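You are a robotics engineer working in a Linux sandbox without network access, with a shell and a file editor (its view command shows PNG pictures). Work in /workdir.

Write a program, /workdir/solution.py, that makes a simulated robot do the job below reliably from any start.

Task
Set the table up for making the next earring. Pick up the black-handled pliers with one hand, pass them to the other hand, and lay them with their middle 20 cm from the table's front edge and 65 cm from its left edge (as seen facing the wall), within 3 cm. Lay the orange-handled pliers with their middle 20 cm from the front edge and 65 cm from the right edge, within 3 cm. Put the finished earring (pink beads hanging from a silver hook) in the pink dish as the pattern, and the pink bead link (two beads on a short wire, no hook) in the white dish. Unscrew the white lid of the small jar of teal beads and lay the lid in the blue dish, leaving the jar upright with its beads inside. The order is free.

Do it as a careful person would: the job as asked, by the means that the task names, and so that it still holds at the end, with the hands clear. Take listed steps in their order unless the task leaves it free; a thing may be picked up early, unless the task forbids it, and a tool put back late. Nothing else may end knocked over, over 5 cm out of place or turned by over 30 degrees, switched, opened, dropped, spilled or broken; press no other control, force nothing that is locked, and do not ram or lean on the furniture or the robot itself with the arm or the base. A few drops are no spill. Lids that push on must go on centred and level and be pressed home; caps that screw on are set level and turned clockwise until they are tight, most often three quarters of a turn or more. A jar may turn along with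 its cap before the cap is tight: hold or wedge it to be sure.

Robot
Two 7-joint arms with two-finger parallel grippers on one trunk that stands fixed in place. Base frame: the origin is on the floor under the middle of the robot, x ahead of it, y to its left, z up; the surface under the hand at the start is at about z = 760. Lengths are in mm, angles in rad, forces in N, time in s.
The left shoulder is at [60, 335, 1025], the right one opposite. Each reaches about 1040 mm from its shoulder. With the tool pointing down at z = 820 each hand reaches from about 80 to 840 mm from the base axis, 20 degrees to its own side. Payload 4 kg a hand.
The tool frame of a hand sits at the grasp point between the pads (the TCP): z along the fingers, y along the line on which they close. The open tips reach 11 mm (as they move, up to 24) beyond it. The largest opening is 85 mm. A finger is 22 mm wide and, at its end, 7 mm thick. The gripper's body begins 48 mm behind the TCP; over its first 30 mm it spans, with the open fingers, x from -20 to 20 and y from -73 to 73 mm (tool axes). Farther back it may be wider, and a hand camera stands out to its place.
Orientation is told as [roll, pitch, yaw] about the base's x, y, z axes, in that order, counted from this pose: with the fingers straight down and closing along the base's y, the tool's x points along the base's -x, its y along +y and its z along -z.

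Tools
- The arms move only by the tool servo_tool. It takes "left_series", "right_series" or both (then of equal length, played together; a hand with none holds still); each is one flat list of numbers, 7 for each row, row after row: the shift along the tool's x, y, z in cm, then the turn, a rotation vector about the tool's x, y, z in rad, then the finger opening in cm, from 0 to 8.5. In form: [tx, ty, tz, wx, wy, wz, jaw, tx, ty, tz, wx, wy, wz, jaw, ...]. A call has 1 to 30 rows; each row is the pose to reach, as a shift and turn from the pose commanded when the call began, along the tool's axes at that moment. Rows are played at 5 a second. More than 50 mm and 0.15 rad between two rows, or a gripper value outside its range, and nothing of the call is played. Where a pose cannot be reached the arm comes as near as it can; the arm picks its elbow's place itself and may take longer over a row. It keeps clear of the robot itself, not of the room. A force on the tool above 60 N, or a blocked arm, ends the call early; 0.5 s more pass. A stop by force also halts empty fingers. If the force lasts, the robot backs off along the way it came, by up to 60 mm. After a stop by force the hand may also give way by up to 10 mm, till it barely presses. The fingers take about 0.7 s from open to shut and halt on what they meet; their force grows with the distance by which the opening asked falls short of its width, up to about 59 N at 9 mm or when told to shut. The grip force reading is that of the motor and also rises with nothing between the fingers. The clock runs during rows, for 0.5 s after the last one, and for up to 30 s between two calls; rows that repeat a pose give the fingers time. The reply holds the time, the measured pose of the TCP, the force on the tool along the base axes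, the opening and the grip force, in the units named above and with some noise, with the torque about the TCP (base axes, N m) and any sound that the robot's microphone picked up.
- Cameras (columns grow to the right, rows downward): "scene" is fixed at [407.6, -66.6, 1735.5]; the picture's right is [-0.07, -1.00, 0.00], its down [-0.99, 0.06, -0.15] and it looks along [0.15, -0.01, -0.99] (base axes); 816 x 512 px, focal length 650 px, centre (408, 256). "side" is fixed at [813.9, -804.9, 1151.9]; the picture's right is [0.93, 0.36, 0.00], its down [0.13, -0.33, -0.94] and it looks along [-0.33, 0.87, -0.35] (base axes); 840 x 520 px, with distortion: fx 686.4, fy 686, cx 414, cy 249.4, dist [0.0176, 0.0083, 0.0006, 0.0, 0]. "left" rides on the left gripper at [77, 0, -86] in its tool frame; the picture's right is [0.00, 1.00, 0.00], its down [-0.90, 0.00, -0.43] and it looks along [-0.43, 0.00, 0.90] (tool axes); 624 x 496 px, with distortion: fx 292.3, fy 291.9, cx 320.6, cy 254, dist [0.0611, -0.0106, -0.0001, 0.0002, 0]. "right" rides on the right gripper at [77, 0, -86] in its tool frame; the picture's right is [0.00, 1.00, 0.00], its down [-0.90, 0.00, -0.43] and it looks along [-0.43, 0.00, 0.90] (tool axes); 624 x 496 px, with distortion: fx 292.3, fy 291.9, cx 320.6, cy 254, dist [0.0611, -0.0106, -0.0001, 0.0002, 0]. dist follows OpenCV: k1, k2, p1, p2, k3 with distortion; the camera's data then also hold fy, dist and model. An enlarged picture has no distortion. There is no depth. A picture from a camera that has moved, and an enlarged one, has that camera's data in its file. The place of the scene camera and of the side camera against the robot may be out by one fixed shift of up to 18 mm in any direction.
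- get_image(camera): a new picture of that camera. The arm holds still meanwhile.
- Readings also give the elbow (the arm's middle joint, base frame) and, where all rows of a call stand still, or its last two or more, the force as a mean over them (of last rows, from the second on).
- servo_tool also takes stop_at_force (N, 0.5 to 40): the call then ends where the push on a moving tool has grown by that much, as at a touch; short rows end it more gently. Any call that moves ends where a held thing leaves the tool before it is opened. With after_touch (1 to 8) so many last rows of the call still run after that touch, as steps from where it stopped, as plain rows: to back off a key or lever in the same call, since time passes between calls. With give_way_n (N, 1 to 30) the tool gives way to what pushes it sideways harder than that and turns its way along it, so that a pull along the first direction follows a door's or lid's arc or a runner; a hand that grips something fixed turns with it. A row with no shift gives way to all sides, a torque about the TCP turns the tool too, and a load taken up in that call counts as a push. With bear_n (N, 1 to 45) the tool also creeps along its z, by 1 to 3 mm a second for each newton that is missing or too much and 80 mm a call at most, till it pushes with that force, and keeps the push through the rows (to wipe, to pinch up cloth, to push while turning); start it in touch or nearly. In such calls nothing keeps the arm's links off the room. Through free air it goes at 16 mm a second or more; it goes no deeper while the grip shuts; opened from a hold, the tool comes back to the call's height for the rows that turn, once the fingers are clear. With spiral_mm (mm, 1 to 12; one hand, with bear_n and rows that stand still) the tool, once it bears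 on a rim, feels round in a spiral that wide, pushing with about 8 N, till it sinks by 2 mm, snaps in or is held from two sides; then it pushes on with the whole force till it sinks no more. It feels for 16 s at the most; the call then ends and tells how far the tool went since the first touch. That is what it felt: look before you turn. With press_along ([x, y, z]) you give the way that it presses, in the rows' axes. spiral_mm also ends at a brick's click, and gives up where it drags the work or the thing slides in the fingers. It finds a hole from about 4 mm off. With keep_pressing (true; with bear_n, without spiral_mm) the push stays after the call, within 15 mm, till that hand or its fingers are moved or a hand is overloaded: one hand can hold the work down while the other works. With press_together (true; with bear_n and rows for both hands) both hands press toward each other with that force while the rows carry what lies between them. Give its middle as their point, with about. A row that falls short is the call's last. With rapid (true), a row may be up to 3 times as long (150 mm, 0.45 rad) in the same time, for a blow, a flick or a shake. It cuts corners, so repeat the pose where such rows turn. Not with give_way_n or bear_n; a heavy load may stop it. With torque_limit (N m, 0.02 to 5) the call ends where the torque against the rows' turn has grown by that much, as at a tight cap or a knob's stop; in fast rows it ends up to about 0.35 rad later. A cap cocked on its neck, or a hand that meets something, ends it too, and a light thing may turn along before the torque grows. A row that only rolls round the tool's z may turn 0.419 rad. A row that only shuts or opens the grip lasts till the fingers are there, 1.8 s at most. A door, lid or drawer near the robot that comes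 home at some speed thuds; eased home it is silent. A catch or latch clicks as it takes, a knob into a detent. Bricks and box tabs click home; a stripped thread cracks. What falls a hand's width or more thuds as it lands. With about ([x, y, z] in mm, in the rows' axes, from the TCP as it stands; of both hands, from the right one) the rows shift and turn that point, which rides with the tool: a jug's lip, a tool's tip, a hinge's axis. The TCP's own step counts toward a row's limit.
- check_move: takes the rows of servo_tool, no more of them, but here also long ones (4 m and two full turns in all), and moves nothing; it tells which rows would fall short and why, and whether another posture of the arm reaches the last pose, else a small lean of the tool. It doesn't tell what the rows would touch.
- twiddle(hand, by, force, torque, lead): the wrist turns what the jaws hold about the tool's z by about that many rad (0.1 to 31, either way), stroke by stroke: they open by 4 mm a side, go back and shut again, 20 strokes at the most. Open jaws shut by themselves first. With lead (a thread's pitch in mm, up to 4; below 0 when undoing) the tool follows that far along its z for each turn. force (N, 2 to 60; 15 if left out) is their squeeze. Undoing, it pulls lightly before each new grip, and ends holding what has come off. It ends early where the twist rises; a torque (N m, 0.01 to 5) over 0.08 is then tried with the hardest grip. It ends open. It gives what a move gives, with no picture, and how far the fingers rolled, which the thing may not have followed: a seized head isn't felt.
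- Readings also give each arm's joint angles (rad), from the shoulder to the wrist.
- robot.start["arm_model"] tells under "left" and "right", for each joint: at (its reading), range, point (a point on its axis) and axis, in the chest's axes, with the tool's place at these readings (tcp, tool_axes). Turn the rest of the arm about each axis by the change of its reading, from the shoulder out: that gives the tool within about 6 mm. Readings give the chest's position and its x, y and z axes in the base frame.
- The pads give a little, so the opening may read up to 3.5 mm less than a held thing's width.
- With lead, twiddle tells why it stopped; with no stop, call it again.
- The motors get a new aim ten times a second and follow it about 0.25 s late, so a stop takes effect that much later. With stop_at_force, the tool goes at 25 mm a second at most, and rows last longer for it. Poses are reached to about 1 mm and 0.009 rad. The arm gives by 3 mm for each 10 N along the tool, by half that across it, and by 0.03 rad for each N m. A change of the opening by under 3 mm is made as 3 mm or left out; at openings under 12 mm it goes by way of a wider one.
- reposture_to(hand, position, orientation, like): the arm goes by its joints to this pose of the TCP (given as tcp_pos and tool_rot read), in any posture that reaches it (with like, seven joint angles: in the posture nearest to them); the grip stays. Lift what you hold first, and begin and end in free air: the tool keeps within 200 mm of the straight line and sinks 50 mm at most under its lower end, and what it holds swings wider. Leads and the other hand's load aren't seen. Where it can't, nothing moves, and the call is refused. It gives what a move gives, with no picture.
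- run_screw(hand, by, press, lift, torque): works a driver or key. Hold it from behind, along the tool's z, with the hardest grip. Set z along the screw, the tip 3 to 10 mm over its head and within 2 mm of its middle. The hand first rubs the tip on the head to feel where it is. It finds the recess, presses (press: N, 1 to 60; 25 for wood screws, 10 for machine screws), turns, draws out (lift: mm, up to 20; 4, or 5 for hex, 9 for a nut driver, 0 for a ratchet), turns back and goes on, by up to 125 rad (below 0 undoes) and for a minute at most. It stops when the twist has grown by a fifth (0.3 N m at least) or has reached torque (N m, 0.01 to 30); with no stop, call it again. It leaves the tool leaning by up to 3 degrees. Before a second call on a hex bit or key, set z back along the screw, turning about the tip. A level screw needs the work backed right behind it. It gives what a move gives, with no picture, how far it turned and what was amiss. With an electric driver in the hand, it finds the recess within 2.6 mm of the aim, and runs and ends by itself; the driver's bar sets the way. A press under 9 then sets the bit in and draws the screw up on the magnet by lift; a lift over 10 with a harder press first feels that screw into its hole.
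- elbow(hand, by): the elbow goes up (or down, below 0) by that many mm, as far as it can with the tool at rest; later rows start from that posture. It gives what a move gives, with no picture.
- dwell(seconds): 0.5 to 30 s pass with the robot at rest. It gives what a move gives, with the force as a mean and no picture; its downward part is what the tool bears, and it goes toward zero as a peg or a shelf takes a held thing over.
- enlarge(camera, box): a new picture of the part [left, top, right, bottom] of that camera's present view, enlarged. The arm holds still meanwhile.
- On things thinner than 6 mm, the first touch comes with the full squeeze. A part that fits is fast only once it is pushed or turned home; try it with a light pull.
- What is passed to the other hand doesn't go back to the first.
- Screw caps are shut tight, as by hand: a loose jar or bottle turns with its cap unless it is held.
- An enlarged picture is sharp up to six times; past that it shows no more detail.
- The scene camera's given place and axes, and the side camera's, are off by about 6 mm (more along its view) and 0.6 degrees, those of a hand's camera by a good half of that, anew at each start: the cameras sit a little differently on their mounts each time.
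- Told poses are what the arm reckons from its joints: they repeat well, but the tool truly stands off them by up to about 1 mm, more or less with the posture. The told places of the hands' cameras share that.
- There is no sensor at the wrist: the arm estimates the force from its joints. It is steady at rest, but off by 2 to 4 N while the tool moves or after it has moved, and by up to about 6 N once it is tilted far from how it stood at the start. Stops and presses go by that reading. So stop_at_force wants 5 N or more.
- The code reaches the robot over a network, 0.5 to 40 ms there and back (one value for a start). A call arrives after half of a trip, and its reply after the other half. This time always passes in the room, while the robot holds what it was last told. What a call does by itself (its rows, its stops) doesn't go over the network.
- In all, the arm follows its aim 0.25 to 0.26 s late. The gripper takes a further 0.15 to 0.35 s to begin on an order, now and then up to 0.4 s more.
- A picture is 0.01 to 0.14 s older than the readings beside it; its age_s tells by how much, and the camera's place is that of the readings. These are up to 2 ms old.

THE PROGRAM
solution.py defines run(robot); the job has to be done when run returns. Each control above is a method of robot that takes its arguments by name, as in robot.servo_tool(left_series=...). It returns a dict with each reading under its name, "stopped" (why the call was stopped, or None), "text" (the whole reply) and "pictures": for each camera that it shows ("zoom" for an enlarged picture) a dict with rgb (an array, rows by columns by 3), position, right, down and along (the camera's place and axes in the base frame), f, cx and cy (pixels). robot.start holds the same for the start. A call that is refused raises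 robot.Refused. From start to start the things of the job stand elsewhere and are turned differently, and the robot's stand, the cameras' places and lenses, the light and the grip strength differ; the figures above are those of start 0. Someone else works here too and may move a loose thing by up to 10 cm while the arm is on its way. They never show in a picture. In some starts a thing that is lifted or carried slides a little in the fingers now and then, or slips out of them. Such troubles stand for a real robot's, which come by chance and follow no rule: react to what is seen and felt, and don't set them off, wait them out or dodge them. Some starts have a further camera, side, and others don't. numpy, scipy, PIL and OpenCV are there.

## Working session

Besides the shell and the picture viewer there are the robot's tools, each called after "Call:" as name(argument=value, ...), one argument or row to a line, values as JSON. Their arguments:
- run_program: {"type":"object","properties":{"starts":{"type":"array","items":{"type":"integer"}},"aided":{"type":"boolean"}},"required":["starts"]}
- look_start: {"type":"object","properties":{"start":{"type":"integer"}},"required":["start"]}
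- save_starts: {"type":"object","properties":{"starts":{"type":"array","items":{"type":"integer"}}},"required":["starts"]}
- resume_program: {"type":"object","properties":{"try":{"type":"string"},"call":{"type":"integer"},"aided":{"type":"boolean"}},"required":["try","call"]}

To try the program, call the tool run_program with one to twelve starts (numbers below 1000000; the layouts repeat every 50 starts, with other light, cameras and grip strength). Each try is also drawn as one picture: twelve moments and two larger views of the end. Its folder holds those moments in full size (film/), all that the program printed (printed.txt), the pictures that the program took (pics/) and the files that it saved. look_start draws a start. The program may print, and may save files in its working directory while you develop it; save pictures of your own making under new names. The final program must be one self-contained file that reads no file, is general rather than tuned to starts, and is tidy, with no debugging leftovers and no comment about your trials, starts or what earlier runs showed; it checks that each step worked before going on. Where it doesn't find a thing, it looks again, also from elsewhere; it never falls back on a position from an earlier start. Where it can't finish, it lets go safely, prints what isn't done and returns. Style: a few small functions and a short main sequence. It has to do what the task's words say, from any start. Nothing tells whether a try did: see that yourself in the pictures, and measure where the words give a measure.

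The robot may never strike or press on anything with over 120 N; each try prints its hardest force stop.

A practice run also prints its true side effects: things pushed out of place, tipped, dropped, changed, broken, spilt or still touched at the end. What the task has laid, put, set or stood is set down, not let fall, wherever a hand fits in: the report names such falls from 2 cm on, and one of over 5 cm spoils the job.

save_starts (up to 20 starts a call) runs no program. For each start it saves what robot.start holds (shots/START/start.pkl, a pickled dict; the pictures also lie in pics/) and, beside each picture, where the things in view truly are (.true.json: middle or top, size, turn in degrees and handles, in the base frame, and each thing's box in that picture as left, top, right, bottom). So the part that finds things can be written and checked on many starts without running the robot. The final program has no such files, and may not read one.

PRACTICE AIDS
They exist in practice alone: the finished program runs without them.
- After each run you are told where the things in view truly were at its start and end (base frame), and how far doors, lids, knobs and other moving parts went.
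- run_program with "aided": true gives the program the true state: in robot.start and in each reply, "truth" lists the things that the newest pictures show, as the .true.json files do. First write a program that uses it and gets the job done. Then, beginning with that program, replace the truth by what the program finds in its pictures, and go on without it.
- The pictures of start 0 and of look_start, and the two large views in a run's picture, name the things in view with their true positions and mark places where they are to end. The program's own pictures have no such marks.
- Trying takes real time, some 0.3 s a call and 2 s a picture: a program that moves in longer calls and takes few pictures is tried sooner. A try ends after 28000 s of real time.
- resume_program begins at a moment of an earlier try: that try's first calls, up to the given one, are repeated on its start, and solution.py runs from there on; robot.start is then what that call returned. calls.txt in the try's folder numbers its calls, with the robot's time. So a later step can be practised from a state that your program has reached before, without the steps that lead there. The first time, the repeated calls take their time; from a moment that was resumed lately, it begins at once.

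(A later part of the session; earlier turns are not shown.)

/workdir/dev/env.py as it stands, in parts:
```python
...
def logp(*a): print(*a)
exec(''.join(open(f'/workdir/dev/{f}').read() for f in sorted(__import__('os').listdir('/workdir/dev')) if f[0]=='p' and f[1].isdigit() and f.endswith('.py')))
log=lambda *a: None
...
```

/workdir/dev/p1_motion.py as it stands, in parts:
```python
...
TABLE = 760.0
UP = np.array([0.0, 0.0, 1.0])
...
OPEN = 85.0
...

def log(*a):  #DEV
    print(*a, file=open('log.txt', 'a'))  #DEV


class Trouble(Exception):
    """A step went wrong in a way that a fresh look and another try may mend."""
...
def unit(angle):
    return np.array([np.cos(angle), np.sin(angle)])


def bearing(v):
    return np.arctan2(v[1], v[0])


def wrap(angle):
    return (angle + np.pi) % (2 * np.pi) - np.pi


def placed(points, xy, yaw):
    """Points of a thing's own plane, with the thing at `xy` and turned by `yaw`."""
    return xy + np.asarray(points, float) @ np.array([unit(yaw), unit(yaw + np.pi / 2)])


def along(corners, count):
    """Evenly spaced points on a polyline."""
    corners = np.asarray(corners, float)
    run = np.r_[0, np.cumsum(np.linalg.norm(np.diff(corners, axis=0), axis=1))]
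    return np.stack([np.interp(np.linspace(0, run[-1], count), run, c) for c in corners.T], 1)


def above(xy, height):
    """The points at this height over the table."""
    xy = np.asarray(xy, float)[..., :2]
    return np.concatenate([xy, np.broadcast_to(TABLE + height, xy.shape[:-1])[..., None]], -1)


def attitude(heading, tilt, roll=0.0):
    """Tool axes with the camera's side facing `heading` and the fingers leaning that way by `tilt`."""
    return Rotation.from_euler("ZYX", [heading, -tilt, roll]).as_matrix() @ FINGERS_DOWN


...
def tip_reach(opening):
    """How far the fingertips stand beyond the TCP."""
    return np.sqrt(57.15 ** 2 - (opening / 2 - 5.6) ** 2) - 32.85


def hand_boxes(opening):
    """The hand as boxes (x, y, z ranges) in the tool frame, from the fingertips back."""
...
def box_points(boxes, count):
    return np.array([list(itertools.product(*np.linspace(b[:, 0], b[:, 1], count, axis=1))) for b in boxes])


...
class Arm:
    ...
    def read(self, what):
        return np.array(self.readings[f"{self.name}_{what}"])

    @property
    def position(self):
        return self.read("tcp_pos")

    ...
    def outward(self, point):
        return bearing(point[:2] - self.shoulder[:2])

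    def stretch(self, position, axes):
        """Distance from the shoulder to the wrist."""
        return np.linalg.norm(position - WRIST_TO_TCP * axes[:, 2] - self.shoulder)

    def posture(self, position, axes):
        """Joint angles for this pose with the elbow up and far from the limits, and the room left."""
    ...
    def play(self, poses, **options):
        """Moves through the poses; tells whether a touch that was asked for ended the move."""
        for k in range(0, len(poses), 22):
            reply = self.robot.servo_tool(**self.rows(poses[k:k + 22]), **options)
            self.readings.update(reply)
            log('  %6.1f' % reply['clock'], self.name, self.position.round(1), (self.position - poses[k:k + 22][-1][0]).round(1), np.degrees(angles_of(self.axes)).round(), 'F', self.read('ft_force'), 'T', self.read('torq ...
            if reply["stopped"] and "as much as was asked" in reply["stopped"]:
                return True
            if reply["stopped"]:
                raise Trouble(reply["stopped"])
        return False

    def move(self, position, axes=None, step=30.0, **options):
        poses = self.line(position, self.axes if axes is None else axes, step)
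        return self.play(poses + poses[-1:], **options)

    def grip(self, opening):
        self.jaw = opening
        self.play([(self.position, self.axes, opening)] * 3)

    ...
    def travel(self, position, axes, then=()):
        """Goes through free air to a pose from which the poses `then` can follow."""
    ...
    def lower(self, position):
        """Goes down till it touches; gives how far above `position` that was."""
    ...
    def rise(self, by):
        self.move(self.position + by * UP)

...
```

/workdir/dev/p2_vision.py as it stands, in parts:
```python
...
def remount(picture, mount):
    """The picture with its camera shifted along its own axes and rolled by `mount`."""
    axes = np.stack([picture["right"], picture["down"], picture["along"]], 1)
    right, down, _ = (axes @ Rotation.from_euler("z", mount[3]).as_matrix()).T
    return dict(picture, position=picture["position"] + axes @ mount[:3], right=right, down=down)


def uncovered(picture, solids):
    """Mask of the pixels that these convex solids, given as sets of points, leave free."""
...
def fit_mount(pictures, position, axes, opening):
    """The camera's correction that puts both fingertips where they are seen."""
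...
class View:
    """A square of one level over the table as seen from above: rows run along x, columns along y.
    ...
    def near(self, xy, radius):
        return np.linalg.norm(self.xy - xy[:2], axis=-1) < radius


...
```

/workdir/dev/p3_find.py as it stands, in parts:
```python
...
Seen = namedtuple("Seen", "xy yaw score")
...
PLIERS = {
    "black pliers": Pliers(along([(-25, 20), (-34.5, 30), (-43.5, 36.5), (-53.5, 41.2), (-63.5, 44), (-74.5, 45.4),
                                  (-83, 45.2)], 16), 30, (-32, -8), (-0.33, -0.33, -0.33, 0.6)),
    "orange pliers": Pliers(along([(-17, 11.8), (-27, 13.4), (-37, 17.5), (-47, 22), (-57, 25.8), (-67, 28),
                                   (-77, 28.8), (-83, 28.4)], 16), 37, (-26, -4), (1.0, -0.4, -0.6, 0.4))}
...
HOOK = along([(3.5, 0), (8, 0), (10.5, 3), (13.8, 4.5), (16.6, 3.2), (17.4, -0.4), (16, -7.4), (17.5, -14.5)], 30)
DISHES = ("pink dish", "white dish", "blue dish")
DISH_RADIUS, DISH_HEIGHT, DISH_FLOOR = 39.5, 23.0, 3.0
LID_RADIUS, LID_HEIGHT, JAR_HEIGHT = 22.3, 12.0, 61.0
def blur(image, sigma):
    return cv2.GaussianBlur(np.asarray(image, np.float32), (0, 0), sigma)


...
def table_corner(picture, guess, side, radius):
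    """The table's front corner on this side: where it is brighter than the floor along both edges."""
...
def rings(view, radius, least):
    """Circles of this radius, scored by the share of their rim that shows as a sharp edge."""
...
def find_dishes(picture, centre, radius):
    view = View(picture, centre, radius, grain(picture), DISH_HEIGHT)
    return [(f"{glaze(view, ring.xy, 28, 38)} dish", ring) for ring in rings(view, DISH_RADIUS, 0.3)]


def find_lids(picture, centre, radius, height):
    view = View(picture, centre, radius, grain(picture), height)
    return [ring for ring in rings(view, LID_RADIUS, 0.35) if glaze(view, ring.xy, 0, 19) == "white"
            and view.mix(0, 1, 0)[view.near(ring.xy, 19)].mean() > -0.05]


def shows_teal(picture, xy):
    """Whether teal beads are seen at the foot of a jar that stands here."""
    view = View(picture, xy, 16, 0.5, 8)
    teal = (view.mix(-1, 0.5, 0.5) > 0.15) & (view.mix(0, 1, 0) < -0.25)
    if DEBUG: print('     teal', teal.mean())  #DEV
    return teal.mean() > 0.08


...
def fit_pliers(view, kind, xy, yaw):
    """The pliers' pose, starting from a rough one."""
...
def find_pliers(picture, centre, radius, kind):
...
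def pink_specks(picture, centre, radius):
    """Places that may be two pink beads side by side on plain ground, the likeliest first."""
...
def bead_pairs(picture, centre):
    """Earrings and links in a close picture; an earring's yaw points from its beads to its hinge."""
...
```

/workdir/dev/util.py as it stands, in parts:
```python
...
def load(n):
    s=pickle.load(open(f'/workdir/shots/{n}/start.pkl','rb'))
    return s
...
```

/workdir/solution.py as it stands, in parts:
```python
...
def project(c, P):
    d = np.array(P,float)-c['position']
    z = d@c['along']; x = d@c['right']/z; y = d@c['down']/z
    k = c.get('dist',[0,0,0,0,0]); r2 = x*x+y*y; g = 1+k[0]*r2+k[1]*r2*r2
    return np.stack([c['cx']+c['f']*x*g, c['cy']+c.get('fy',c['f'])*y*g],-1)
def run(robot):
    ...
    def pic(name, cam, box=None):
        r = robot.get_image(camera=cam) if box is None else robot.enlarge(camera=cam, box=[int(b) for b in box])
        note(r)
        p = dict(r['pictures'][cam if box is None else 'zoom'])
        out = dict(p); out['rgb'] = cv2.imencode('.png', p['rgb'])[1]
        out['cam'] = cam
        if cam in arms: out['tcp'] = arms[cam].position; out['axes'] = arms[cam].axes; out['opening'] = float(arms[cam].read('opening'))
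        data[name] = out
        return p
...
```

```bash
cd /workdir/dev; python - <<'E'
s=open('p3_find.py').read()
s=s.replace("rings(view, DISH_RADIUS, 0.3)]","rings(view, DISH_RADIUS, 0.42)]").replace("rings(view, LID_RADIUS, 0.35)","rings(view, LID_RADIUS, 0.45)")
s+='''

def recognise(name, picture, centre, radius):
    """Where the thing may be in this picture, the likeliest place first."""
    if name in PLIERS:
        return find_pliers(picture, centre, radius, name)
    if name in DISHES:
        return [seen for kind, seen in find_dishes(picture, centre, radius) if kind == name]
    if name in BEADS:
        return pink_specks(picture, centre, radius)
    return find_lids(picture, centre, radius, JAR_HEIGHT if name == "jar" else LID_HEIGHT)
'''
s=s.replace('DISHES = (','BEADS = {"earring": "pink dish", "link": "white dish"}\nDISHES = (')
open('p3_find.py','w').write(s)
E
cat > p4_bench.py <<'E'


# ---------------------------------------------------------------- the table and what is on it

CARRY = 85.0
CAMERA, SIGHT = np.array([77.0, 0.0, -86.0]), np.array([-0.174, 0.0, 0.985])


def sight_pose(point, axes):
    """The pose at carrying height from which the hand's camera sees the point just past the fingers."""
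    ray, camera = axes @ SIGHT, axes @ CAMERA
    return point + ray * (CARRY + 25 + camera[2]) / ray[2] - camera, axes


def disc(radius):
    return cv2.getStructuringElement(cv2.MORPH_ELLIPSE, (2 * radius + 1,) * 2)


class Ground:
    """A map, in cells of 1 mm, of how high the things seen by the hands' cameras may be."""
    ORIGIN = np.array([-400, -1400])

    def __init__(self):
        self.heights = np.zeros((2000, 2800), np.uint8)

    def patch(self, centre, radius):
        x, y = np.rint(centre[:2]).astype(int) - self.ORIGIN
        return self.heights[x - radius:x + radius + 1, y - radius:y + radius + 1]

    def note(self, picture, centre, rounds):
        view = View(picture, np.rint(centre), 170, 1.0, 3)
        inner = ndimage.binary_erosion(view.valid, iterations=5)
        tone = np.where(view.valid[..., None], view.tone, 0)
        marks = np.abs(tone - blur(tone, 2)).max(2) > 0.07
        coloured = np.uint8(np.ptp(blur(tone, 1), axis=2) > 0.25) & (tone.max(2) > -0.9)
        bulky = cv2.morphologyEx(coloured, cv2.MORPH_OPEN, disc(9))
        heights = np.max([4 * marks, 12 * (coloured | (tone.max(2) < -0.9)), 65 * bulky], 0)
        for xy in rounds:
            heights[view.near(xy, DISH_RADIUS + 6)] = 0
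        self.patch(centre, 170)[inner] = heights[inner]

    def erase(self, points):
        for xy in points:
            self.patch(xy, 6)[:] = 0

    def crowding(self, centre, places):
        """A function that tells how much a set of points near `centre` gets in the way of things."""
        guess = self.patch(centre, 260).astype(np.float32)
        corner = np.rint(centre[:2]) - 260
        xy = corner + np.moveaxis(np.indices(guess.shape), 0, -1)
        sure = np.minimum(guess, 20)
        for name, seen in places.items():
            r = np.linalg.norm(xy - seen.xy, axis=-1)
            if name in DISHES:
                sure[r < 41] = np.interp(r[r < 41], [25, 38], [DISH_FLOOR, DISH_HEIGHT])
            elif name == "jar":
                sure[r < 24] = JAR_HEIGHT
        layers = np.stack([cv2.dilate(image, disc(margin)) for image, margin in
                           ((sure, 1), (sure, 4), (sure, 10), (guess, 6))], -1)

        def cost(points):
            points = points[points[:, 2] < TABLE + 70]
            x, y = np.clip(np.rint(points[:, :2] - corner).astype(int), 0, 520).T
            depth = (layers[x, y] - np.maximum(points[:, 2:] - TABLE, 0)).max(0, initial=0)
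            return np.minimum(depth / 8, 1) @ [3.0, 0.8, 0.2, 0.3]
        return cost


class Bench:
    """The robot at its table, and where the things were last seen."""

    def __init__(self, robot):
        readings = dict(robot.start)
        self.robot = robot
        self.arms = [Arm(robot, name, readings) for name in ("left", "right")]
        self.ground = Ground()
        self.corners, self.places, self.history = {}, {}, {}

    def other(self, arm):
        return self.arms[arm is self.arms[0]]

    def table_point(self, from_front, from_side, side):
        """The point this far from the front edge and from the left (1) or right (-1) edge."""
        inward = bearing(self.corners[-side] - self.corners[side])
        return self.corners[side] + from_side * unit(inward) + from_front * unit(inward + side * np.pi / 2)

    def withdraw(self, arm):
        """Frees an empty hand from whatever is between its fingers and lifts it."""
        if arm.load is None and arm.read("grip_force") > 3:
            arm.grip(min(arm.read("opening") + 14, OPEN))
        if arm.position[2] < TABLE + CARRY + 10:
            arm.rise(TABLE + CARRY + 25 - arm.position[2])

    def park(self, arm):
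        position = np.array([430.0, 50 + 520 * arm.side, 1040])
        if np.linalg.norm(arm.position - position) > 20:
            self.withdraw(arm)
            arm.jaw = arm.jaw if arm.load else OPEN
            arm.travel(position, attitude(1.2 * arm.side, 0.44))

    def bring(self, arm, pose, then=()):
        """Makes way for this arm and brings it to a pose over the table."""
        self.park(self.other(arm))
        self.withdraw(arm)
        arm.jaw = arm.jaw if arm.load else OPEN
        arm.travel(*pose, then=then)

    def picture(self, arm, enlarged=None):
        """What the hand's camera sees, or the part `enlarged` of that; the hands are masked out."""
        if enlarged is None:
            picture = self.robot.get_image(camera=arm.name)["pictures"][arm.name]
        else:
            picture = self.robot.enlarge(camera=arm.name, box=[int(b) for b in enlarged])["pictures"]["zoom"]
        picture = remount(picture, arm.mount)
        solids = arm.solids()[:13] + self.other(arm).solids() + carried_solids(arm)
        picture = dict(picture, free=uncovered(picture, solids))
        keep(picture)  #DEV
        return picture

    def close_up(self, arm, picture, point, size):
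        """An enlarged picture of `size` round a point of the hand's present picture."""
        half = size * picture["f"] / ((point - picture["position"]) @ picture["along"]) * np.array([0.63, 0.5])
        centre = np.clip(project(picture, point), half, picture["rgb"].shape[1::-1] - half)
        return self.picture(arm, [*(centre - half), *(centre + half)])

    def glance(self, arm, xy):
        """Takes a picture and notes the dishes and the clutter round `xy`."""
        picture = self.picture(arm)
        dishes = [(name, seen) for name, seen in find_dishes(picture, xy, 190) if name in DISHES]
        self.places.update(dishes[::-1])
        self.ground.note(picture, xy, [seen.xy for _, seen in dishes])
        log('glance', arm.name, xy.round(), [(n, s.xy.round(1).tolist(), round(float(s.score), 2)) for n, s in dishes])  #DEV
        return picture

    def look_pose(self, arm, xy, least_tilt=0.0):
        """A pose to look from; toward the back, where tall things stand, the hand leans in from the front."""
        if xy[0] > self.corners[1][0] + 520:
            least_tilt = max(least_tilt, 0.55)
        for turn, tilt in itertools.product((0, 0.6, -0.6, 1.2, -1.2), (0.35, 0.55, 0.75, 0.95, 1.1)):
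            pose = sight_pose(above(xy, 0), attitude(arm.outward(xy) + turn, tilt))
            if tilt >= least_tilt and arm.posture(*pose)[1] > 0.12:
                return pose
        return None

    def look(self, xy, arms=None, least_tilt=0.0):
        """Brings the handiest camera over a place; gives its arm."""
        def effort(arm):
            return np.linalg.norm(arm.shoulder[:2] - xy) - 150 * (arm.position[2] < 1020)

        for arm in sorted(arms or self.arms, key=effort):
            pose = self.look_pose(arm, xy, least_tilt)
            if pose:
                self.bring(arm, pose)
                return arm
        return None

    def spot(self, arm, name, xy):
        """The thing, if the hand's camera shows it from where it is."""
        picture = self.glance(arm, xy)
        found = recognise(name, picture, xy, 190)
        if name in BEADS:
            found = self.tell_beads(arm, picture, name, sorted(
                (s for s in found if s.score > 0.085), key=lambda s: np.linalg.norm(s.xy - xy)))
        elif name == "jar":
            found = [seen for seen in found if shows_teal(picture, seen.xy)]
        log('spot', name, [(s.xy.round(1).tolist(), round(np.degrees(s.yaw)), round(float(s.score), 2)) for s in found])  #DEV
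        if found:
            self.places[name] = found[0]
        return found[0] if found else None

    def tell_beads(self, arm, picture, name, specks):
        taken = [self.places[dish].xy for other, dish in BEADS.items() if other != name and other in self.history]
        for speck in specks[:3]:
            if all(np.linalg.norm(speck.xy - xy) > DISH_RADIUS for xy in taken):
                pairs = dict(bead_pairs(self.close_up(arm, picture, above(speck.xy, 3), 76), speck.xy))
                self.places.update(pairs)
                if name in pairs:
                    return [pairs[name]]
        return []

    def overview(self):
        """The fixed camera's picture, with the empty hands out of its way."""
        for arm in self.arms:
            if arm.load is None:
                self.park(arm)
        picture = self.robot.get_image(camera="scene")["pictures"]["scene"]
        keep(picture)  #DEV
        return picture

    def leads(self, name):
        """Places to look for a thing: where it was, where the fixed camera suggests, then all over."""
        if name in self.places:
            yield self.places[name].xy
        for seen in recognise(name, self.overview(), self.table_point(380, 750, 1), 560)[:4]:
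            yield seen.xy
        for from_side, from_front in itertools.product((640, 860, 420, 1080), (180, 390, 600)):
            yield self.table_point(from_front, from_side, 1)

    def find(self, name, arms=None):
        """Looks at the thing from close by; gives the arm whose camera is then over it."""
        for xy in self.leads(name):
            for _ in range(3):
                arm = self.look(xy, arms, least_tilt=0.75 * (name == "jar"))
                seen = arm and self.spot(arm, name, xy)
                if not seen:
                    break
                if np.linalg.norm(seen.xy - xy) < 60:
                    return arm
                xy = seen.xy
        self.places.pop(name, None)
        raise Trouble(f"the {name} was not found")


def survey(bench):
    """Measures the table's front corners, checks each hand's camera against its fingers, and takes stock."""
    for arm in bench.arms:
        bench.park(arm)
    for arm in bench.arms:
        rough = table_corner(bench.picture(arm), np.array([300.0, 50 + 750 * arm.side]), arm.side, 220)
        if rough is None:
            raise Trouble("the table's corner was not found")
        axes = attitude(arm.side * np.pi / 2, 0.44)
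        arm.travel(above(rough + [160, -60 * arm.side], 270) - axes @ CAMERA, axes)
        arm.mount = np.zeros(4)
        picture, opening = bench.picture(arm), float(arm.read("opening"))
        tips = {side: bench.close_up(arm, picture, arm.position + arm.axes @ [0, side * opening / 2, 11], 34)
                for side in (-1, 1)}
        arm.mount = fit_mount(tips, arm.position, arm.axes, opening)
        log('mount', arm.mount)  #DEV
        exact = table_corner(remount(picture, arm.mount), rough, arm.side, 40)
        bench.corners[arm.side] = rough if exact is None else exact
        bench.park(arm)
    picture = bench.overview()
    for name in (*DISHES, *PLIERS, "jar"):
        for seen in recognise(name, picture, bench.table_point(380, 750, 1), 560)[:1]:
            bench.places[name] = seen
    log('stock', {n: s.xy.round().tolist() for n, s in bench.places.items()})  #DEV
E
cat > p5_handle.py <<'E'


# ---------------------------------------------------------------- taking and putting

# A way to hold a thing: the pads' lowest corner in the thing's own frame, the hand's heading against the
# thing's yaw, its tilt, the width between the pads, and the opening with which the hand comes and goes.
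Hold = namedtuple("Hold", "corner turn tilt width opening")
# A hand with such a hold, with the thing at `xy`, turned by `yaw` and `lift` over the table.
Plan = namedtuple("Plan", "cost arm hold xy yaw lift")
YAWS = np.linspace(-np.pi, np.pi, 24, endpoint=False)


def hand_pose(hold, xy, yaw, lift):
    axes = attitude(yaw + hold.turn, hold.tilt)
    corner = above(placed(hold.corner[:2], xy, yaw), lift + hold.corner[2])
    return corner - axes @ [-11, 0, tip_reach(hold.width)], axes


def bead_holds(name):
    """The link is taken by its waist, the earring by the bead away from its hook."""
    bead = np.array([-3.0 if name == "earring" else 0.0, 0.0])
    for (tilt, ahead), end, skew in itertools.product(
            ((0.35, 4.0), (0.55, 1.8), (0.75, 0.3), (0.95, -1.2)), (0, np.pi), (0, 0.25, -0.25, 0.5, -0.5, 0.75, -0.75)):
        corner = (*(bead - ahead * unit(end + skew)), 0)
        yield abs(tilt - 0.45) + abs(skew) * 1.2, Hold(corner, end + skew, tilt, 5.7, 14 + 10 * abs(skew))


def handle_hold(name, side, index, toward_nose, tilt, depth=0.0):
    """Pliers are taken by one handle."""
    handle = PLIERS[name].handle * [1, side] - [0, side * (name == "orange pliers")]
    turn = bearing(handle[index - 1] - handle[index + 1]) + np.pi * (not toward_nose)
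    return Hold((*(handle[index] - (0.75 - tilt) * 15 * unit(turn)), -depth), turn, tilt, 10.0, 26.0)


def pliers_holds(name):
    for side, index, toward_nose, tilt in itertools.product((1, -1), (8, 10), (True, False), (0.3, 0.55, 0.75)):
        yield 0.4 * tilt, handle_hold(name, side, index, toward_nose, tilt)


def outline(name):
    """Points that cover a thing, in its own plane."""
    if name in PLIERS:
        half = along([(PLIERS[name].nose, 5), (0, 0), *PLIERS[name].handle], 40)
        lines = np.concatenate([half, half * [1, -1]])
    else:
        lines = np.concatenate([unit(YAWS).T * radius for radius in (6, 17)])
    return np.concatenate([lines + 5 * unit(angle) for angle in YAWS[::4]])


def carried_solids(arm):
    if arm.load is None:
        return []
    name, hold = arm.load
    position, axes = hand_pose(hold, np.zeros(2), 0.0, 0.0)
    cube = np.array(list(itertools.product((-5, 5), (-5, 5), (-3, 14))))
    points = above(outline(name), 0)[:, None] + cube
    return list(arm.position + (points - position) @ axes @ arm.axes.T)


def approach(plan):
    """The poses to look from, to hover at and to work at."""
    position, axes = hand_pose(*plan[2:])
    point = above(placed(plan.hold.corner[:2], plan.xy, plan.yaw), plan.lift)
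    return sight_pose(point, axes), (position + CARRY * UP, axes), (position, axes)


def choose(bench, plans):
    """The cheapest plan within reach, counting what the hand would come near and how far it has to turn."""
    crowding = bench.ground.crowding(plans[0].xy, bench.places)
    points = {opening: box_points(hand_boxes(opening), 7).reshape(-1, 3) for opening in {p.hold.opening for p in plans}}

    def cost(plan):
        position, axes = hand_pose(*plan[2:])
        heading = plan.yaw + plan.hold.turn
        awkward = 0.08 * wrap(heading - plan.arm.outward(position)) ** 2
        shift = 0.08 * min(np.linalg.norm(approach(plan)[0][0] - plan.arm.position) / 20, 1)
        return plan.cost + awkward + shift + crowding(position + points[plan.hold.opening] @ axes.T)

    for plan in sorted((p._replace(cost=cost(p)) for p in plans), key=lambda p: p.cost):
        if all(plan.arm.posture(*pose)[1] > 0.12 for pose in approach(plan)):
            log('plan %.2f' % plan.cost, plan.arm.name, np.round(plan.hold.corner, 1), np.round(plan.hold[1:], 2), np.round(plan.xy, 1), round(np.degrees(plan.yaw)))  #DEV
            return plan
    raise Trouble("no way to reach it")


def line_up(bench, plans, watched):
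    """Plans, looks again from the planned approach, and plans anew, till the plan stands; then hovers."""
    for attempt in range(5):
        plan = choose(bench, plans())
        sight, hover, work = approach(plan)
        if attempt and np.linalg.norm(plan.arm.position - sight[0]) < 30 and np.allclose(plan.arm.axes, sight[1], atol=0.3):
            plan.arm.jaw = plan.arm.jaw if plan.arm.load else plan.hold.opening
            plan.arm.move(*hover)
            return plan
        bench.bring(plan.arm, sight, then=[hover, work])
        if watched is None:
            bench.glance(plan.arm, plan.xy)
        elif not bench.spot(plan.arm, watched, bench.places[watched].xy):
            bench.find(watched, [plan.arm] if plan.arm.load else None)
    raise Trouble("things keep moving")


def close_on(arm, width):
    arm.grip(max(width - 9, 2.5))
    if not arm.holds(width):
        raise Trouble("the fingers closed on nothing")


def pick(bench, name, holds, arm_costs):
    """Takes the thing from the table; gives the arm that has it."""
    def plans():
        seen = bench.places[name]
        return [Plan(cost + extra, arm, hold, seen.xy, seen.yaw, 0.0)
                for cost, hold in holds for arm, extra in arm_costs.items()]

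    plan = line_up(bench, plans, name)
    arm, hold = plan.arm, plan.hold
    growth = tip_reach(hold.width) - tip_reach(hold.opening)
    if arm.lower(hand_pose(*plan[2:])[0] - growth * UP) > 14:
        raise Trouble("something is in the way")
    arm.rise(growth + 0.3)
    close_on(arm, hold.width)
    arm.load = (name, hold)
    bench.ground.erase(placed(outline(name), plan.xy, plan.yaw))
    arm.rise(CARRY)
    return arm


def release(bench, plan):
    arm, (name, _) = plan.arm, plan.arm.load
    arm.load = None
    arm.grip(plan.hold.opening)
    bench.places[name] = Seen(plan.xy, plan.yaw, 1.0)
    arm.rise(CARRY)


def set_down(bench, plan):
    """Lowers the load till it or the fingers touch, and lets go there."""
    if plan.arm.lower(hand_pose(*plan[2:])[0]) > 12:
        raise Trouble("something is in the way")
    plan.arm.rise(0.6)
    release(bench, plan)


def layings(bench, name, goal, slack):
    """Poses (cost, xy, yaw) that bring the thing's middle to within `slack` of the goal."""
    crowding = bench.ground.crowding(goal, bench.places)
    offsets = [np.zeros(2)] + [share * slack * unit(a) for share, step in ((0.5, 4), (1, 2)) for a in YAWS[::step]]
    middle, points = PLIERS[name].middle if name in PLIERS else (0, 0), outline(name)
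    for yaw, offset in itertools.product(YAWS, offsets):
        xy = goal + offset - placed(middle, 0, yaw)
        yield 0.25 * (offset @ offset) / slack ** 2 + 2 * crowding(above(placed(points, xy, yaw), 0)), xy, yaw


def lay(bench, arm, goal, slack):
    """Lays the arm's load on free table at the goal."""
    name, hold = arm.load
    set_down(bench, line_up(bench, lambda: [Plan(cost, arm, hold, xy, yaw, -hold.corner[2] * (hold.corner[2] < 0))
                                            for cost, xy, yaw in layings(bench, name, goal, slack)], None))


def set_aside(bench, arm):
    """Lays the arm's load where both hands can reach it."""
    lay(bench, arm, bench.table_point(260, 760, 1), 90)


def over_dish(bench, arm, dish, lift, middle=(0, 0)):
    """Brings the arm's load over the middle of a dish."""
    _, hold = arm.load
    holds = [hold._replace(tilt=tilt) for tilt in {hold.tilt, 0.35, 0.55, 0.75}]
    return line_up(bench, lambda: [
        Plan(2 * abs(h.tilt - hold.tilt), arm, h, bench.places[dish].xy - placed(middle, 0, yaw), yaw, lift)
        for h in holds for yaw in YAWS], dish)
E
cat > p6_steps.py <<'E'


# ---------------------------------------------------------------- the steps
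# Each step first looks whether its part of the job stands done and says so; if not, it makes one try.

def in_dish(bench, arm, dish):
    """Whether two pink beads lie in the dish under this arm's camera."""
    xy = bench.places[dish].xy
    pairs = bead_pairs(bench.close_up(arm, bench.picture(arm), above(xy, DISH_FLOOR), 90), xy)
    log('in dish', [(n, (s.xy - xy).round(1).tolist(), round(float(s.score), 2)) for n, s in pairs])  #DEV
    return any(np.linalg.norm(seen.xy - xy) < 30 for _, seen in pairs)


def sort_beads(bench, name):
    dish = BEADS[name]
    if name in bench.history and in_dish(bench, bench.find(dish), dish):
        return True
    bench.history.pop(name, None)
    if dish not in bench.places:
        bench.find(dish)
    bench.find(name)

    def reaches(arm):
        xy = bench.places[dish].xy
        return any(arm.posture(above(xy, 20), attitude(arm.outward(xy), tilt))[1] > 0.15 and
                   arm.stretch(above(xy, 110), attitude(arm.outward(xy), tilt)) < 700 for tilt in (0.35, 0.75))

    arm = pick(bench, name, list(bead_holds(name)), {arm: 0 if reaches(arm) else 3 for arm in bench.arms})
    if not reaches(arm):
        set_aside(bench, arm)
        return False
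    set_down(bench, over_dish(bench, arm, dish, DISH_FLOOR, middle=(5 * (name == "earring"), 0)))
    bench.history[name] = "sorted"
    return False


def slide_dish(bench, dish, goal):
    """Draws an empty dish a little away from a goal, with the fingertips inside it."""
    hold = Hold((-11, 0, 8), 0, 0.0, 20, 20)
    xy = bench.places[dish].xy
    distance = min(75 - np.linalg.norm(xy - goal), 41)
    crowding = bench.ground.crowding(xy, {n: s for n, s in bench.places.items() if n != dish})
    rim = above(DISH_RADIUS * unit(YAWS).T, 0)

    def cost(yaw):
        end = xy + distance * unit(yaw)
        return crowding(rim + [*end, 0]) - np.linalg.norm(end - goal) / 10

    way = min(YAWS, key=cost)
    plan = line_up(bench, lambda: [Plan(0, arm, hold._replace(tilt=0.2), bench.places[dish].xy, yaw, 0.0)
                                   for arm in bench.arms for yaw in (way, way + np.pi)], dish)
    if np.linalg.norm(plan.xy - xy) > 8:
        return
    arm, (position, _) = plan.arm, hand_pose(*plan[2:])
    arm.move(position + 30 * UP)
    if arm.move(position, step=3, stop_at_force=6):
        raise Trouble("something is in the dish")
    bench.history[dish] = "slid"
    arm.move(position + np.r_[(distance + 11) * unit(way), 0], step=4)
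    arm.move(position + np.r_[distance * unit(way), 0])
    arm.rise(CARRY)
    bench.find(dish)


def make_room(bench, name, goal):
    """Looks at the goal, and slides a dish that stands on it just far enough."""
    bench.glance(bench.look(goal), goal)
    room = min(cost for cost, _, _ in layings(bench, name, goal, 12))
    log('room %.2f' % room)  #DEV
    for dish in DISHES:
        if room > 1 and dish in bench.places and dish not in bench.history:
            if np.linalg.norm(bench.places[dish].xy - goal) < 65:
                slide_dish(bench, dish, goal)


def hand_over(bench, giver):
    """The other hand takes the pliers by their free handle, in the air; gives that hand's arm."""
    name, given = giver.load
    taker, lift = bench.other(giver), CARRY
    hold = handle_hold(name, -np.sign(given.corner[1]), 5, False, 0.65, depth=3)._replace(opening=32.0)
    place = bench.table_point(230, 750, 1)

    def room(yaw):
        xy = place - placed(PLIERS[name].middle, 0, yaw)
        poses = [(giver, hand_pose(given, xy, yaw, lift))] + [(taker, p) for p in approach(Plan(0, taker, hold, xy, yaw, lift))]
        return min(arm.posture(*pose)[1] for arm, pose in poses) - 0.1 * abs(wrap(yaw + giver.side * np.pi / 2))

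    yaw = max(YAWS, key=room)
    xy = place - placed(PLIERS[name].middle, 0, yaw)
    bench.bring(giver, hand_pose(given, xy, yaw, lift))
    sight, hover, work = approach(Plan(0, taker, hold, xy, yaw, lift))
    taker.travel(*sight, then=[hover, work])
    seen = fit_pliers(View(bench.picture(taker), place, 110, 0.6, lift + 7), name, xy, yaw)
    log('in hand', (seen.xy - xy).round(1), np.degrees(wrap(seen.yaw - yaw)).round(1), seen.score)  #DEV
    if seen.score < 0.35 or not giver.holds(given.width):
        raise Trouble("the pliers are not where the hand should have them")
    position, axes = hand_pose(hold, seen.xy, seen.yaw, lift)
    taker.jaw = hold.opening
    taker.move(position + 45 * (UP - axes[:, 2]) / 2, axes)
    if taker.move(position, step=4, stop_at_force=6):
        raise Trouble("the second hand met something")
    close_on(taker, hold.width)
    giver.load, taker.load = None, (name, hold)
    bench.history[name] = taker
    giver.grip(given.opening)
    giver.move(giver.position - 70 * giver.axes[:, 2])
    return taker


def lay_pliers(bench, name, side, passing=False):
    goal = bench.table_point(200, 650, side)
    taker = bench.history.get(name)
    if taker:
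        bench.find(name)
        seen = bench.places[name]
        log('pliers off by', (placed(PLIERS[name].middle, seen.xy, seen.yaw) - goal).round(1))  #DEV
        if np.linalg.norm(placed(PLIERS[name].middle, seen.xy, seen.yaw) - goal) < 17:
            return True
    make_room(bench, name, goal)
    bench.find(name)
    if passing and not taker:
        holds = [(0, handle_hold(name, handle, index, True, 0.75)) for handle in (1, -1) for index in (11, 12)]
        arm = hand_over(bench, pick(bench, name, holds, {bench.arms[1]: 0, bench.arms[0]: 1}))
    else:
        arms = [taker] if passing else bench.arms
        arm = pick(bench, name, list(pliers_holds(name)), {arm: 0.2 * (arm.side != side) for arm in arms})
        bench.history[name] = arm
    lay(bench, arm, goal, 12)
    return False


JAR_HOLD = Hold((-4, 0, 2), 0, 1.05, 46.0, 66.0)
LID_HOLD = Hold((-2, 0, 2), 0, 0.6, 45.0, 57.0)
STROKE = np.linspace(-0.55, 0.55, 10)


def hold_jar(bench):
    """One hand takes the jar low down, from a side that leaves the other hand room to turn the lid."""
    def turnable(arm, xy, yaw):
        plans = [Plan(0, arm, LID_HOLD, xy, yaw + np.pi + turn, JAR_HEIGHT - LID_HEIGHT) for turn in STROKE[::3]]
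        return min(arm.posture(*pose)[1] for plan in plans for pose in approach(plan)[1:]) > 0.1

    def plans():
        xy = bench.places["jar"].xy
        return [Plan(0 if turnable(bench.other(arm), xy, yaw) else 20, arm, JAR_HOLD, xy, yaw, 0.0)
                for arm in bench.arms for yaw in YAWS]

    plan = line_up(bench, plans, "jar")
    if plan.arm.move(hand_pose(*plan[2:])[0], step=4.5, stop_at_force=6):
        raise Trouble("something is in the way")
    close_on(plan.arm, JAR_HOLD.width)
    return plan


def unscrew(bench):
    """Turns the lid stroke by stroke till a light pull lifts it; gives the arm that then has it."""
    held = hold_jar(bench)
    arm, middle, lift = bench.other(held.arm), held.yaw + np.pi, JAR_HEIGHT - LID_HEIGHT

    def stroke(xy, lift):
        return [hand_pose(LID_HOLD, xy, middle + turn, lift) for turn in STROKE]

    sight = sight_pose(above(held.xy, lift), attitude(middle, LID_HOLD.tilt))
    arm.travel(*sight, then=stroke(held.xy, lift)[::3])
    lids = find_lids(bench.picture(arm), held.xy, 45, JAR_HEIGHT)
    log('lid', [((s.xy - held.xy).round(1), s.score) for s in lids])  #DEV
    if not lids or np.linalg.norm(lids[0].xy - held.xy) > 12:
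        raise Trouble("the lid is not where it should be")
    position, axes = stroke(lids[0].xy, lift)[0]
    arm.jaw = LID_HOLD.opening
    arm.move(position + 35 * UP, axes)
    if arm.move(position, step=4, stop_at_force=6):
        raise Trouble("the hand met something over the lid")
    for count in range(24):
        poses = stroke(lids[0].xy, lift + 0.4 * count)
        close_on(arm, LID_HOLD.width)
        offset = arm.position - poses[0][0]
        arm.play([(position + offset, axes, arm.jaw) for position, axes in poses[1:]])
        if not arm.move(arm.position + 14 * UP, step=1.5, stop_at_force=8) and arm.holds(LID_HOLD.width):
            arm.load = ("lid", LID_HOLD)
            bench.history["jar"] = "open"
            arm.move(arm.position + 20 * UP - 30 * arm.axes[:, 2])
            arm.move(arm.position - np.r_[110 * unit(middle), 0])
            return arm
        arm.grip(LID_HOLD.opening)
        arm.play([(position, axes, arm.jaw) for position, axes in poses[::-1]])
    raise Trouble("the lid does not come off")


def lid_in_dish(bench, arm):
    xy = bench.places["blue dish"].xy
    picture = bench.picture(arm)
    lids = find_lids(picture, xy, 45, DISH_FLOOR + LID_HEIGHT)
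    log('lid in dish', [((s.xy - xy).round(1), s.score) for s in lids])  #DEV
    return any(np.linalg.norm(seen.xy - xy) < 20 for seen in lids)


def move_lid(bench):
    if "jar" in bench.history:
        if lid_in_dish(bench, bench.find("blue dish")):
            return True
        bench.find("lid")
        holds = [(tilt, Hold((*(-(2 if tilt > 0.5 else 7) * unit(turn)), 0), turn, tilt, 45.0, 57.0))
                 for turn in YAWS for tilt in (0.3, 0.6)]
        arm = pick(bench, "lid", holds, dict.fromkeys(bench.arms, 0))
    else:
        bench.find("blue dish")
        bench.find("jar")
        arm = unscrew(bench)
    plan = over_dish(bench, arm, "blue dish", DISH_FLOOR + 12)
    arm.lower(hand_pose(*plan[2:])[0])
    release(bench, plan._replace(hold=plan.hold._replace(opening=50.0)))
    return False


STEPS = {
    "put the earring in the pink dish": lambda bench: sort_beads(bench, "earring"),
    "put the bead link in the white dish": lambda bench: sort_beads(bench, "link"),
    "lay the orange pliers": lambda bench: lay_pliers(bench, "orange pliers", -1),
    "pass and lay the black pliers": lambda bench: lay_pliers(bench, "black pliers", 1, passing=True),
    "unscrew the lid and lay it in the blue dish": move_lid}


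# ---------------------------------------------------------------- the job

def clear_hands(bench):
    """Sets down whatever is still held and brings both hands out of the way."""
    for arm in sorted(bench.arms, key=lambda arm: -arm.position[2]):
        if arm.load and arm.holds(arm.load[1].width):
            set_aside(bench, arm)
        elif arm.load:
            bench.places[arm.load[0]] = Seen(arm.position[:2], 0.0, 0.0)
        arm.load = None
        bench.park(arm)


def persist(bench, step, tries):
    """Repeats a step till it finds its part done."""
    for _ in range(tries):
        try:
            if step(bench):
                return True
        except (Trouble, bench.robot.Refused) as trouble:
            log('TROUBLE', trouble)  #DEV
            print('trouble:', str(trouble)[:80])  #DEV
            clear_hands(bench)
    return False


def run(robot):
    bench = Bench(robot)
    survey(bench)
    for name, step in STEPS.items():
        if ONLY and not any(word in name for word in ONLY): continue  #DEV
        log('=====', name)  #DEV
        if not persist(bench, step, 3):
            print("Not done:", name)
    clear_hands(bench)
E
cat > build.py <<'E'
import sys,os
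only=[a for a in sys.argv[1:] if a!='final']
s=''.join(open(f'/workdir/dev/{f}').read() for f in sorted(os.listdir('/workdir/dev')) if f[0]=='p' and f[1].isdigit() and f.endswith('.py'))
if 'final' in sys.argv:
    s=''.join(l for l in s.splitlines(True) if '#DEV' not in l)
    while '\n\n\n\n' in s: s=s.replace('\n\n\n\n','\n\n\n')
else: s=s.replace('ONLY = []','ONLY = %r'%only)
open('/workdir/solution.py','w').write(s); compile(s,'s','exec'); print(len(s.splitlines()),'lines')
E
python - <<'E'
m=open('/workdir/dev/p1_motion.py').read()
m=m.replace("""def log(*a):  #DEV
    print(*a, file=open('log.txt', 'a'))  #DEV
""","""ONLY = []  #DEV
KEPT = [0]  #DEV
np.set_printoptions(suppress=True, precision=2, linewidth=200)  #DEV
def log(*a):  #DEV
    print(*a, file=open('log.txt', 'a'))  #DEV
def keep(p):  #DEV
    import pickle  #DEV
    KEPT[0] += 1; log('pic', KEPT[0])  #DEV
    q = dict(p, rgb=cv2.imencode('.png', p['rgb'])[1])  #DEV
    if 'free' in q: q['free'] = cv2.imencode('.png', q['free'])[1]  #DEV
    pickle.dump(q, open('p%03d.pkl' % KEPT[0], 'wb'))  #DEV
""")
open('/workdir/dev/p1_motion.py','w').write(m)
E
python build.py; df -h /workdir | tail -1; du -sh /workdir/runs
```

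```text
1196 lines
/dev/vda        252G  2.0G   80G   3% /
327M	/workdir/runs
```

Call:
run_program(
  starts=[5],
)

```text
start 5: the program ran to its end; ended at 533 s after 371 calls; force stops 0; side effects: none; picture: runs/008_start5/film.png
truly, at the start (base frame, mm): flat-nose pliers middle [739.0, 36.0, 765.0], turned -90.0 degrees; work table top [650.0, 100.0, 760.0], turned -90.0 degrees; round-nose pliers middle [535.0, 14.0, 766.0], turned -90.0 degrees; bead earring middle [490.0, 92.0, 761.0], turned 169.0 degrees; sorting dish middle [710.0, -160.0, 772.0], turned -90.0 degrees; bead link middle [694.0, 196.0, 763.0], turned 114.0 degrees; sorting dish middle [389.0, -142.0, 772.0], turned 117.0 degrees; teal bead jar middle [480.0, -140.0, 789.0], turned -90.0 degrees; sorting dish middle [370.0, 34.0, 772.0], turned 43.0 degrees; jar lid middle [480.0, -140.0, 815.0], turned -90.0 degrees; brass bangle middle [620.0, -320.0, 762.0], turned -90.0 degrees; steel bangle middle [650.0, -235.0, 762.0], turned -90.0 degrees; ear hook middle [593.0, 255.0, 761.0], turned -35.0 degrees; head pin middle [568.0, 314.0, 761.0], turned 160.0 degrees; head pin middle [572.0, 314.0, 761.0], turned 164.0 degrees; head pin middle [576.0, 313.0, 761.0], turned 169.0 degrees
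truly, at the end (base frame, mm): flat-nose pliers middle [419.0, 276.0, 765.0], turned -18.0 degrees; work table top [650.0, 100.0, 760.0], turned -90.0 degrees; round-nose pliers middle [459.0, -1.0, 766.0], turned -84.0 degrees; bead earring middle [490.0, 90.0, 761.0], turned -177.0 degrees; sorting dish middle [710.0, -160.0, 772.0], turned -90.0 degrees; bead link middle [695.0, 195.0, 763.0], turned 114.0 degrees; sorting dish middle [389.0, -142.0, 772.0], turned 117.0 degrees; teal bead jar middle [452.0, -134.0, 789.0], turned -94.0 degrees; sorting dish middle [370.0, 34.0, 772.0], turned 43.0 degrees; kitchen scale tare button middle [524.0, 665.0, 779.0], slid to -0.0 (shut 0.0, open 2.0); water jug middle [630.0, -575.0, 832.0], turned -70.0 degrees; sponge middle [580.0, -430.0, 776.0]; kitchen scale middle [610.0, 720.0, 769.0], turned -90.0 degrees; brass bangle middle [620.0, -320.0, 762.0], turned -90.0 degrees; flat-nose pliers handle middle [381.0, 282.0, 764.0], turned to -0.0 degrees (shut 0.0, open 24.0); head pin middle [568.0, 314.0, 761.0], turned 160.0 degrees
truly, parts that move: kitchen scale tare button slides from 0 (shut) to 2 (open) mm: -0 at the start, -0 to -0 on the way, -0 at the end; round-nose pliers handle turns from 0 (shut) to 15 (open) degrees: -0 at the start, -0 to -0 on the way, -0 at the end; bead drop turns from -125 (shut) to 125 (open) degrees: -101.7 at the start, -115.8 to -101.7 on the way, -115.8 at the end; pin end turns from 0 (shut) to 85 (open) degrees: 0 at the start, 0 to 0 on the way, 0 at the end; pin end turns from 0 (shut) to 85 (open) degrees: 0 at the start, 0 to 0 on the way, 0 at the end; pin end turns from 0 (shut) to 85 (open) degrees: 0 at the start, 0 to 0 on the way, 0 at the end; pin end turns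 from 0 (shut) to 85 (open) degrees: 0 at the start, 0 to 0 on the way, 0 at the end; pin end turns from 0 (shut) to 85 (open) degrees: 0 at the start, 0 to 0 on the way, 0 at the end
trouble: the fingers closed on nothing
trouble: things keep moving
trouble: things keep moving
Not done: put the earring in the pink dish
trouble: the fingers closed on nothing
trouble: the fingers closed on nothing
trouble: the fingers closed on nothing
Not done: put the bead link in the white dish
trouble: stopped in row 11 (left hand): the held thing left the tool; the commanded pose 
trouble: it found no way there; nothing moved
trouble: it found no way there; nothing moved
Not done: pass and lay the black pliers
trouble: the lid is not where it should be
trouble: things keep moving
trouble: the lid is not where it should be
Not done: unscrew the lid and lay it in the blue dish
```

```bash
cd /workdir; cat > dev/lg.sh <<'E'
#!/bin/bash
# lg.sh RUNDIR-glob section-regex [lines]
f=$(ls -d /workdir/runs/$1*/log.txt | head -1)
awk -v pat="$2" '/^=====/{on=($0~pat)} on||pat=="" {print}' $f | sed -E 's/\[ +/[/g; s/ +\]/]/g; s/ +/ /g; s/\. / /g; s/\.\]/]/g; s/stopped in row ([0-9]+) \([a-z ]+\): the force on the tool changed by as much as was asked.*got/TOUCH \1/' | cut -c1-${W:-190}
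E
chmod +x dev/lg.sh; dev/lg.sh 008 "" | head -75
```

```text
check left left hand would fall short: row 7, 8, 9, 10, 11, 12, 13, 14, 15, 16 (row 7: joint 6, 7 at its end (1 is at the shoulder); short by 11.0 mm and 0.07 rad; another posture of the arm
 5.0 left [449.2 455.5 1052.2] [-0.3 0.3 -0.1] [-19 16 -0] F [-1.1 -0.4 -0.1] T [0.22 -0.4 0.01] jaw 85.1 0.1 
 8.2 left [430.6 569.4 1040.2] [0.6 -0.6 0.2] [69 25 0] F [-1.1 1.4 1] T [0 -0.12 -0.14] jaw 85.1 0.1 
check right right hand would fall short: row 8, 9, 10, 11, 12, 13, 14, 15, 16 (row 8: joint 6, 7 at its end (1 is at the shoulder); short by 6.0 mm and 0.052 rad; another posture of the arm 
 13.1 right [450.9 -387.2 1038.1] [-0.2 -0 -0.2] [19 16 0] F [-1.4 1 -0.7] T [-0.07 -0.12 -0.01] jaw 85.1 0.0 
 16.3 right [430.4 -470 1040.5] [0.4 0 0.5] [-69 25 0] F [-0.6 -0.3 -1.6] T [-0.09 -0.07 0.04] jaw 85.1 0.0 
pic 1
corner 1 [248 857.5] 0.65506774
 18.4 left [408.2 765.2 919.4] [0.2 0.7 0] [90 25 -0] F [-0.9 0.3 1] T [0.13 -0.23 -0.13] jaw 85.1 0.2 
pic 2
pic 3
pic 4
mount [3 6.45 8.02 0.09]
corner 1 [254.5 856.5] 0.16517793
 20.6 left [430.8 569.2 1039.1] [0.8 -0.8 -0.9] [69 25 0] F [0 1.1 0.4] T [0.01 0.25 0.12] jaw 85.1 0.0 
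pic 5
corner -1 [248 -650] 0.53766614
 22.3 right [407.5 -557.6 919.1] [-0.5 -0.6 -0.3] [-90 25 -1] F [-0.2 -0.1 -0.6] T [0.04 -0.03 -0.04] jaw 85.1 0.1 
pic 6
pic 7
pic 8
mount [-0.56 -2.75 4.12 -0]
corner -1 [251.5 -651] 0.49297053
 24.1 right [429.5 -469.2 1041] [-0.5 0.8 1] [-69 26 0] F [-0.7 -1.1 -2.4] T [-0.06 -0.17 0] jaw 85.1 0.2 
pic 9
stock {'pink dish': [699.0, -153.0], 'white dish': [376.0, -136.0], 'blue dish': [358.0, 39.0], 'black pliers': [750.0, 76.0], 'orange pliers': [513.0, 46.0], 'jar': [468.0, -133.0]}
===== put the earring in the pink dish
pic 10
 34.4 left [421.3 142.4 869.1] [1 -0.6 -0.9] [-28 20 0] F [-1.1 -0.2 -1.6] T [0.15 -0.51 -0.22] jaw 85.1 0.0 
pic 11
glance left [492 105] []
pic 12
spot earring [([497.4, 89.0], 157, 0.92)]
plan 0.83 left [1 -0 0] [3.14 0.35 5.7 14] [497.4 89] 157
 36.2 left [422.3 122.4 870.2] [0.5 0.9 0.2] [-23 20 -0] F [-1.6 0 -1.1] T [0.24 -0.41 -0.09] jaw 85.1 0.0 
pic 13
glance left [497 89] []
pic 14
spot earring [([499.0, 88.8], 158, 0.91)]
plan 0.76 left [1 -0 0] [3.14 0.35 5.7 14] [499 88.8] 158
 38.4 left [499.8 88.2 871.5] [-0.1 -0.2 -0] [-22 20 0] F [-2.2 -0.7 -0.5] T [0.19 -0.64 -0.04] jaw 13.4 0.0 
 39.3 left [499.3 89.1 826.4] [-0.6 0.7 -0.2] [-22 20 0] F [0 -0.3 -0.1] T [0.2 -0.1 -0.12] jaw 13.4 0.0 
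 42.9 left [501.6 87.7 790.8] [1.7 -0.7 9.9] [-22 20 0] F [-0.6 -0.7 -0.3] T [0.26 -0.22 -0.12] jaw 13.4 0.1 TOUCH 15 
 43.8 left [500.4 87.5 790.8] [-1.2 -0.2 -0.3] [-22 20 0] F [-0.1 -0.8 -0.6] T [0.34 -0.29 0.01] jaw 13.4 0.0 
 45.3 left [500.5 88.8 791] [0.1 1.3 0.2] [-22 20 0] F [0 -1.2 -0.8] T [0.4 -0.08 -0.16] jaw 1.6 0.1 
TROUBLE the fingers closed on nothing
 46.6 left [500.8 88.6 870.1] [0.3 -0.2 0.1] [-22 20 0] F [0.1 0.3 -0.8] T [0.09 -0.33 0.05] jaw 1.6 0.3 
 50.0 left [430.1 569.5 1041.3] [0.1 -0.5 1.3] [69 25 0] F [-0.5 -0.4 0.3] T [0.29 -0.03 -0.03] jaw 85.1 0.0 
 53.7 left [428.8 127.8 869.6] [0.7 -0.8 -0.4] [-29 20 -0] F [-0.1 -1.8 -1.3] T [0.29 -0.18 -0.1] jaw 85.1 0.1 
pic 15
glance left [499 89] []
pic 16
spot earring [([497.1, 89.1], 157, 0.95)]
plan 1.14 left [-1.3 0.4 0] [3.39 0.55 5.7 16.5] [497.1 89.1] 157
 56.5 left [391.1 105.6 869.7] [0.4 0.2 -0.3] [-9 32 0] F [-0.8 0 -0.9] T [0.27 -0.35 0.01] jaw 85.1 0.1 
pic 17
glance left [497 89] []
pic 18
spot earring [([499.0, 86.7], 158, 0.97)]
plan 0.94 right [-1.2 -0 0] [3.14 0.55 5.7 14] [499 86.7] 158
 61.1 left [430 570.5 1040.2] [0 0.5 0.2] [69 25 0] F [0.6 -0.4 -1.1] T [0.03 0.06 -0.09] jaw 85.1 0.0 
 65.2 right [398.9 126.7 869.5] [-0.4 -0.3 -0.5] [-22 32 -0] F [-1.4 -0.6 -1.5] T [-0.09 -0.29 0.17] jaw 85.1 0.0 
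pic 19
glance right [499 87] [('blue dish', [371.3, 34.8], 0.48)]
pic 20
spot earring [([503.3, 96.0], 162, 0.93)]
plan 1.05 right [-1.4 0.9 0] [3.64 0.55 5.7 19] [503.3 96] 162
 67.8 right [397.4 74.4 870.8] [-0.2 -0.1 0.8] [11 31 -0] F [-0.7 -0.1 -0.9] T [0.05 -0.16 0.1] jaw 85.1 0.0 
pic 21
glance right [503 96] [('blue dish', [371.5, 35.8], 0.56)]
pic 22
spot earring [([503.2, 96.9], 164, 0.96)]
plan 1.12 right [-2.7 -0 0] [3.14 0.75 5.7 14] [503.2 96.9] 164
 70.2 right [367.7 136.3 869.5] [0.1 0.3 -0.5] [-16 43 0] F [-0.7 -1 -1.2] T [0.09 -0.31 0.16] jaw 85.1 0.1 
pic 23
```

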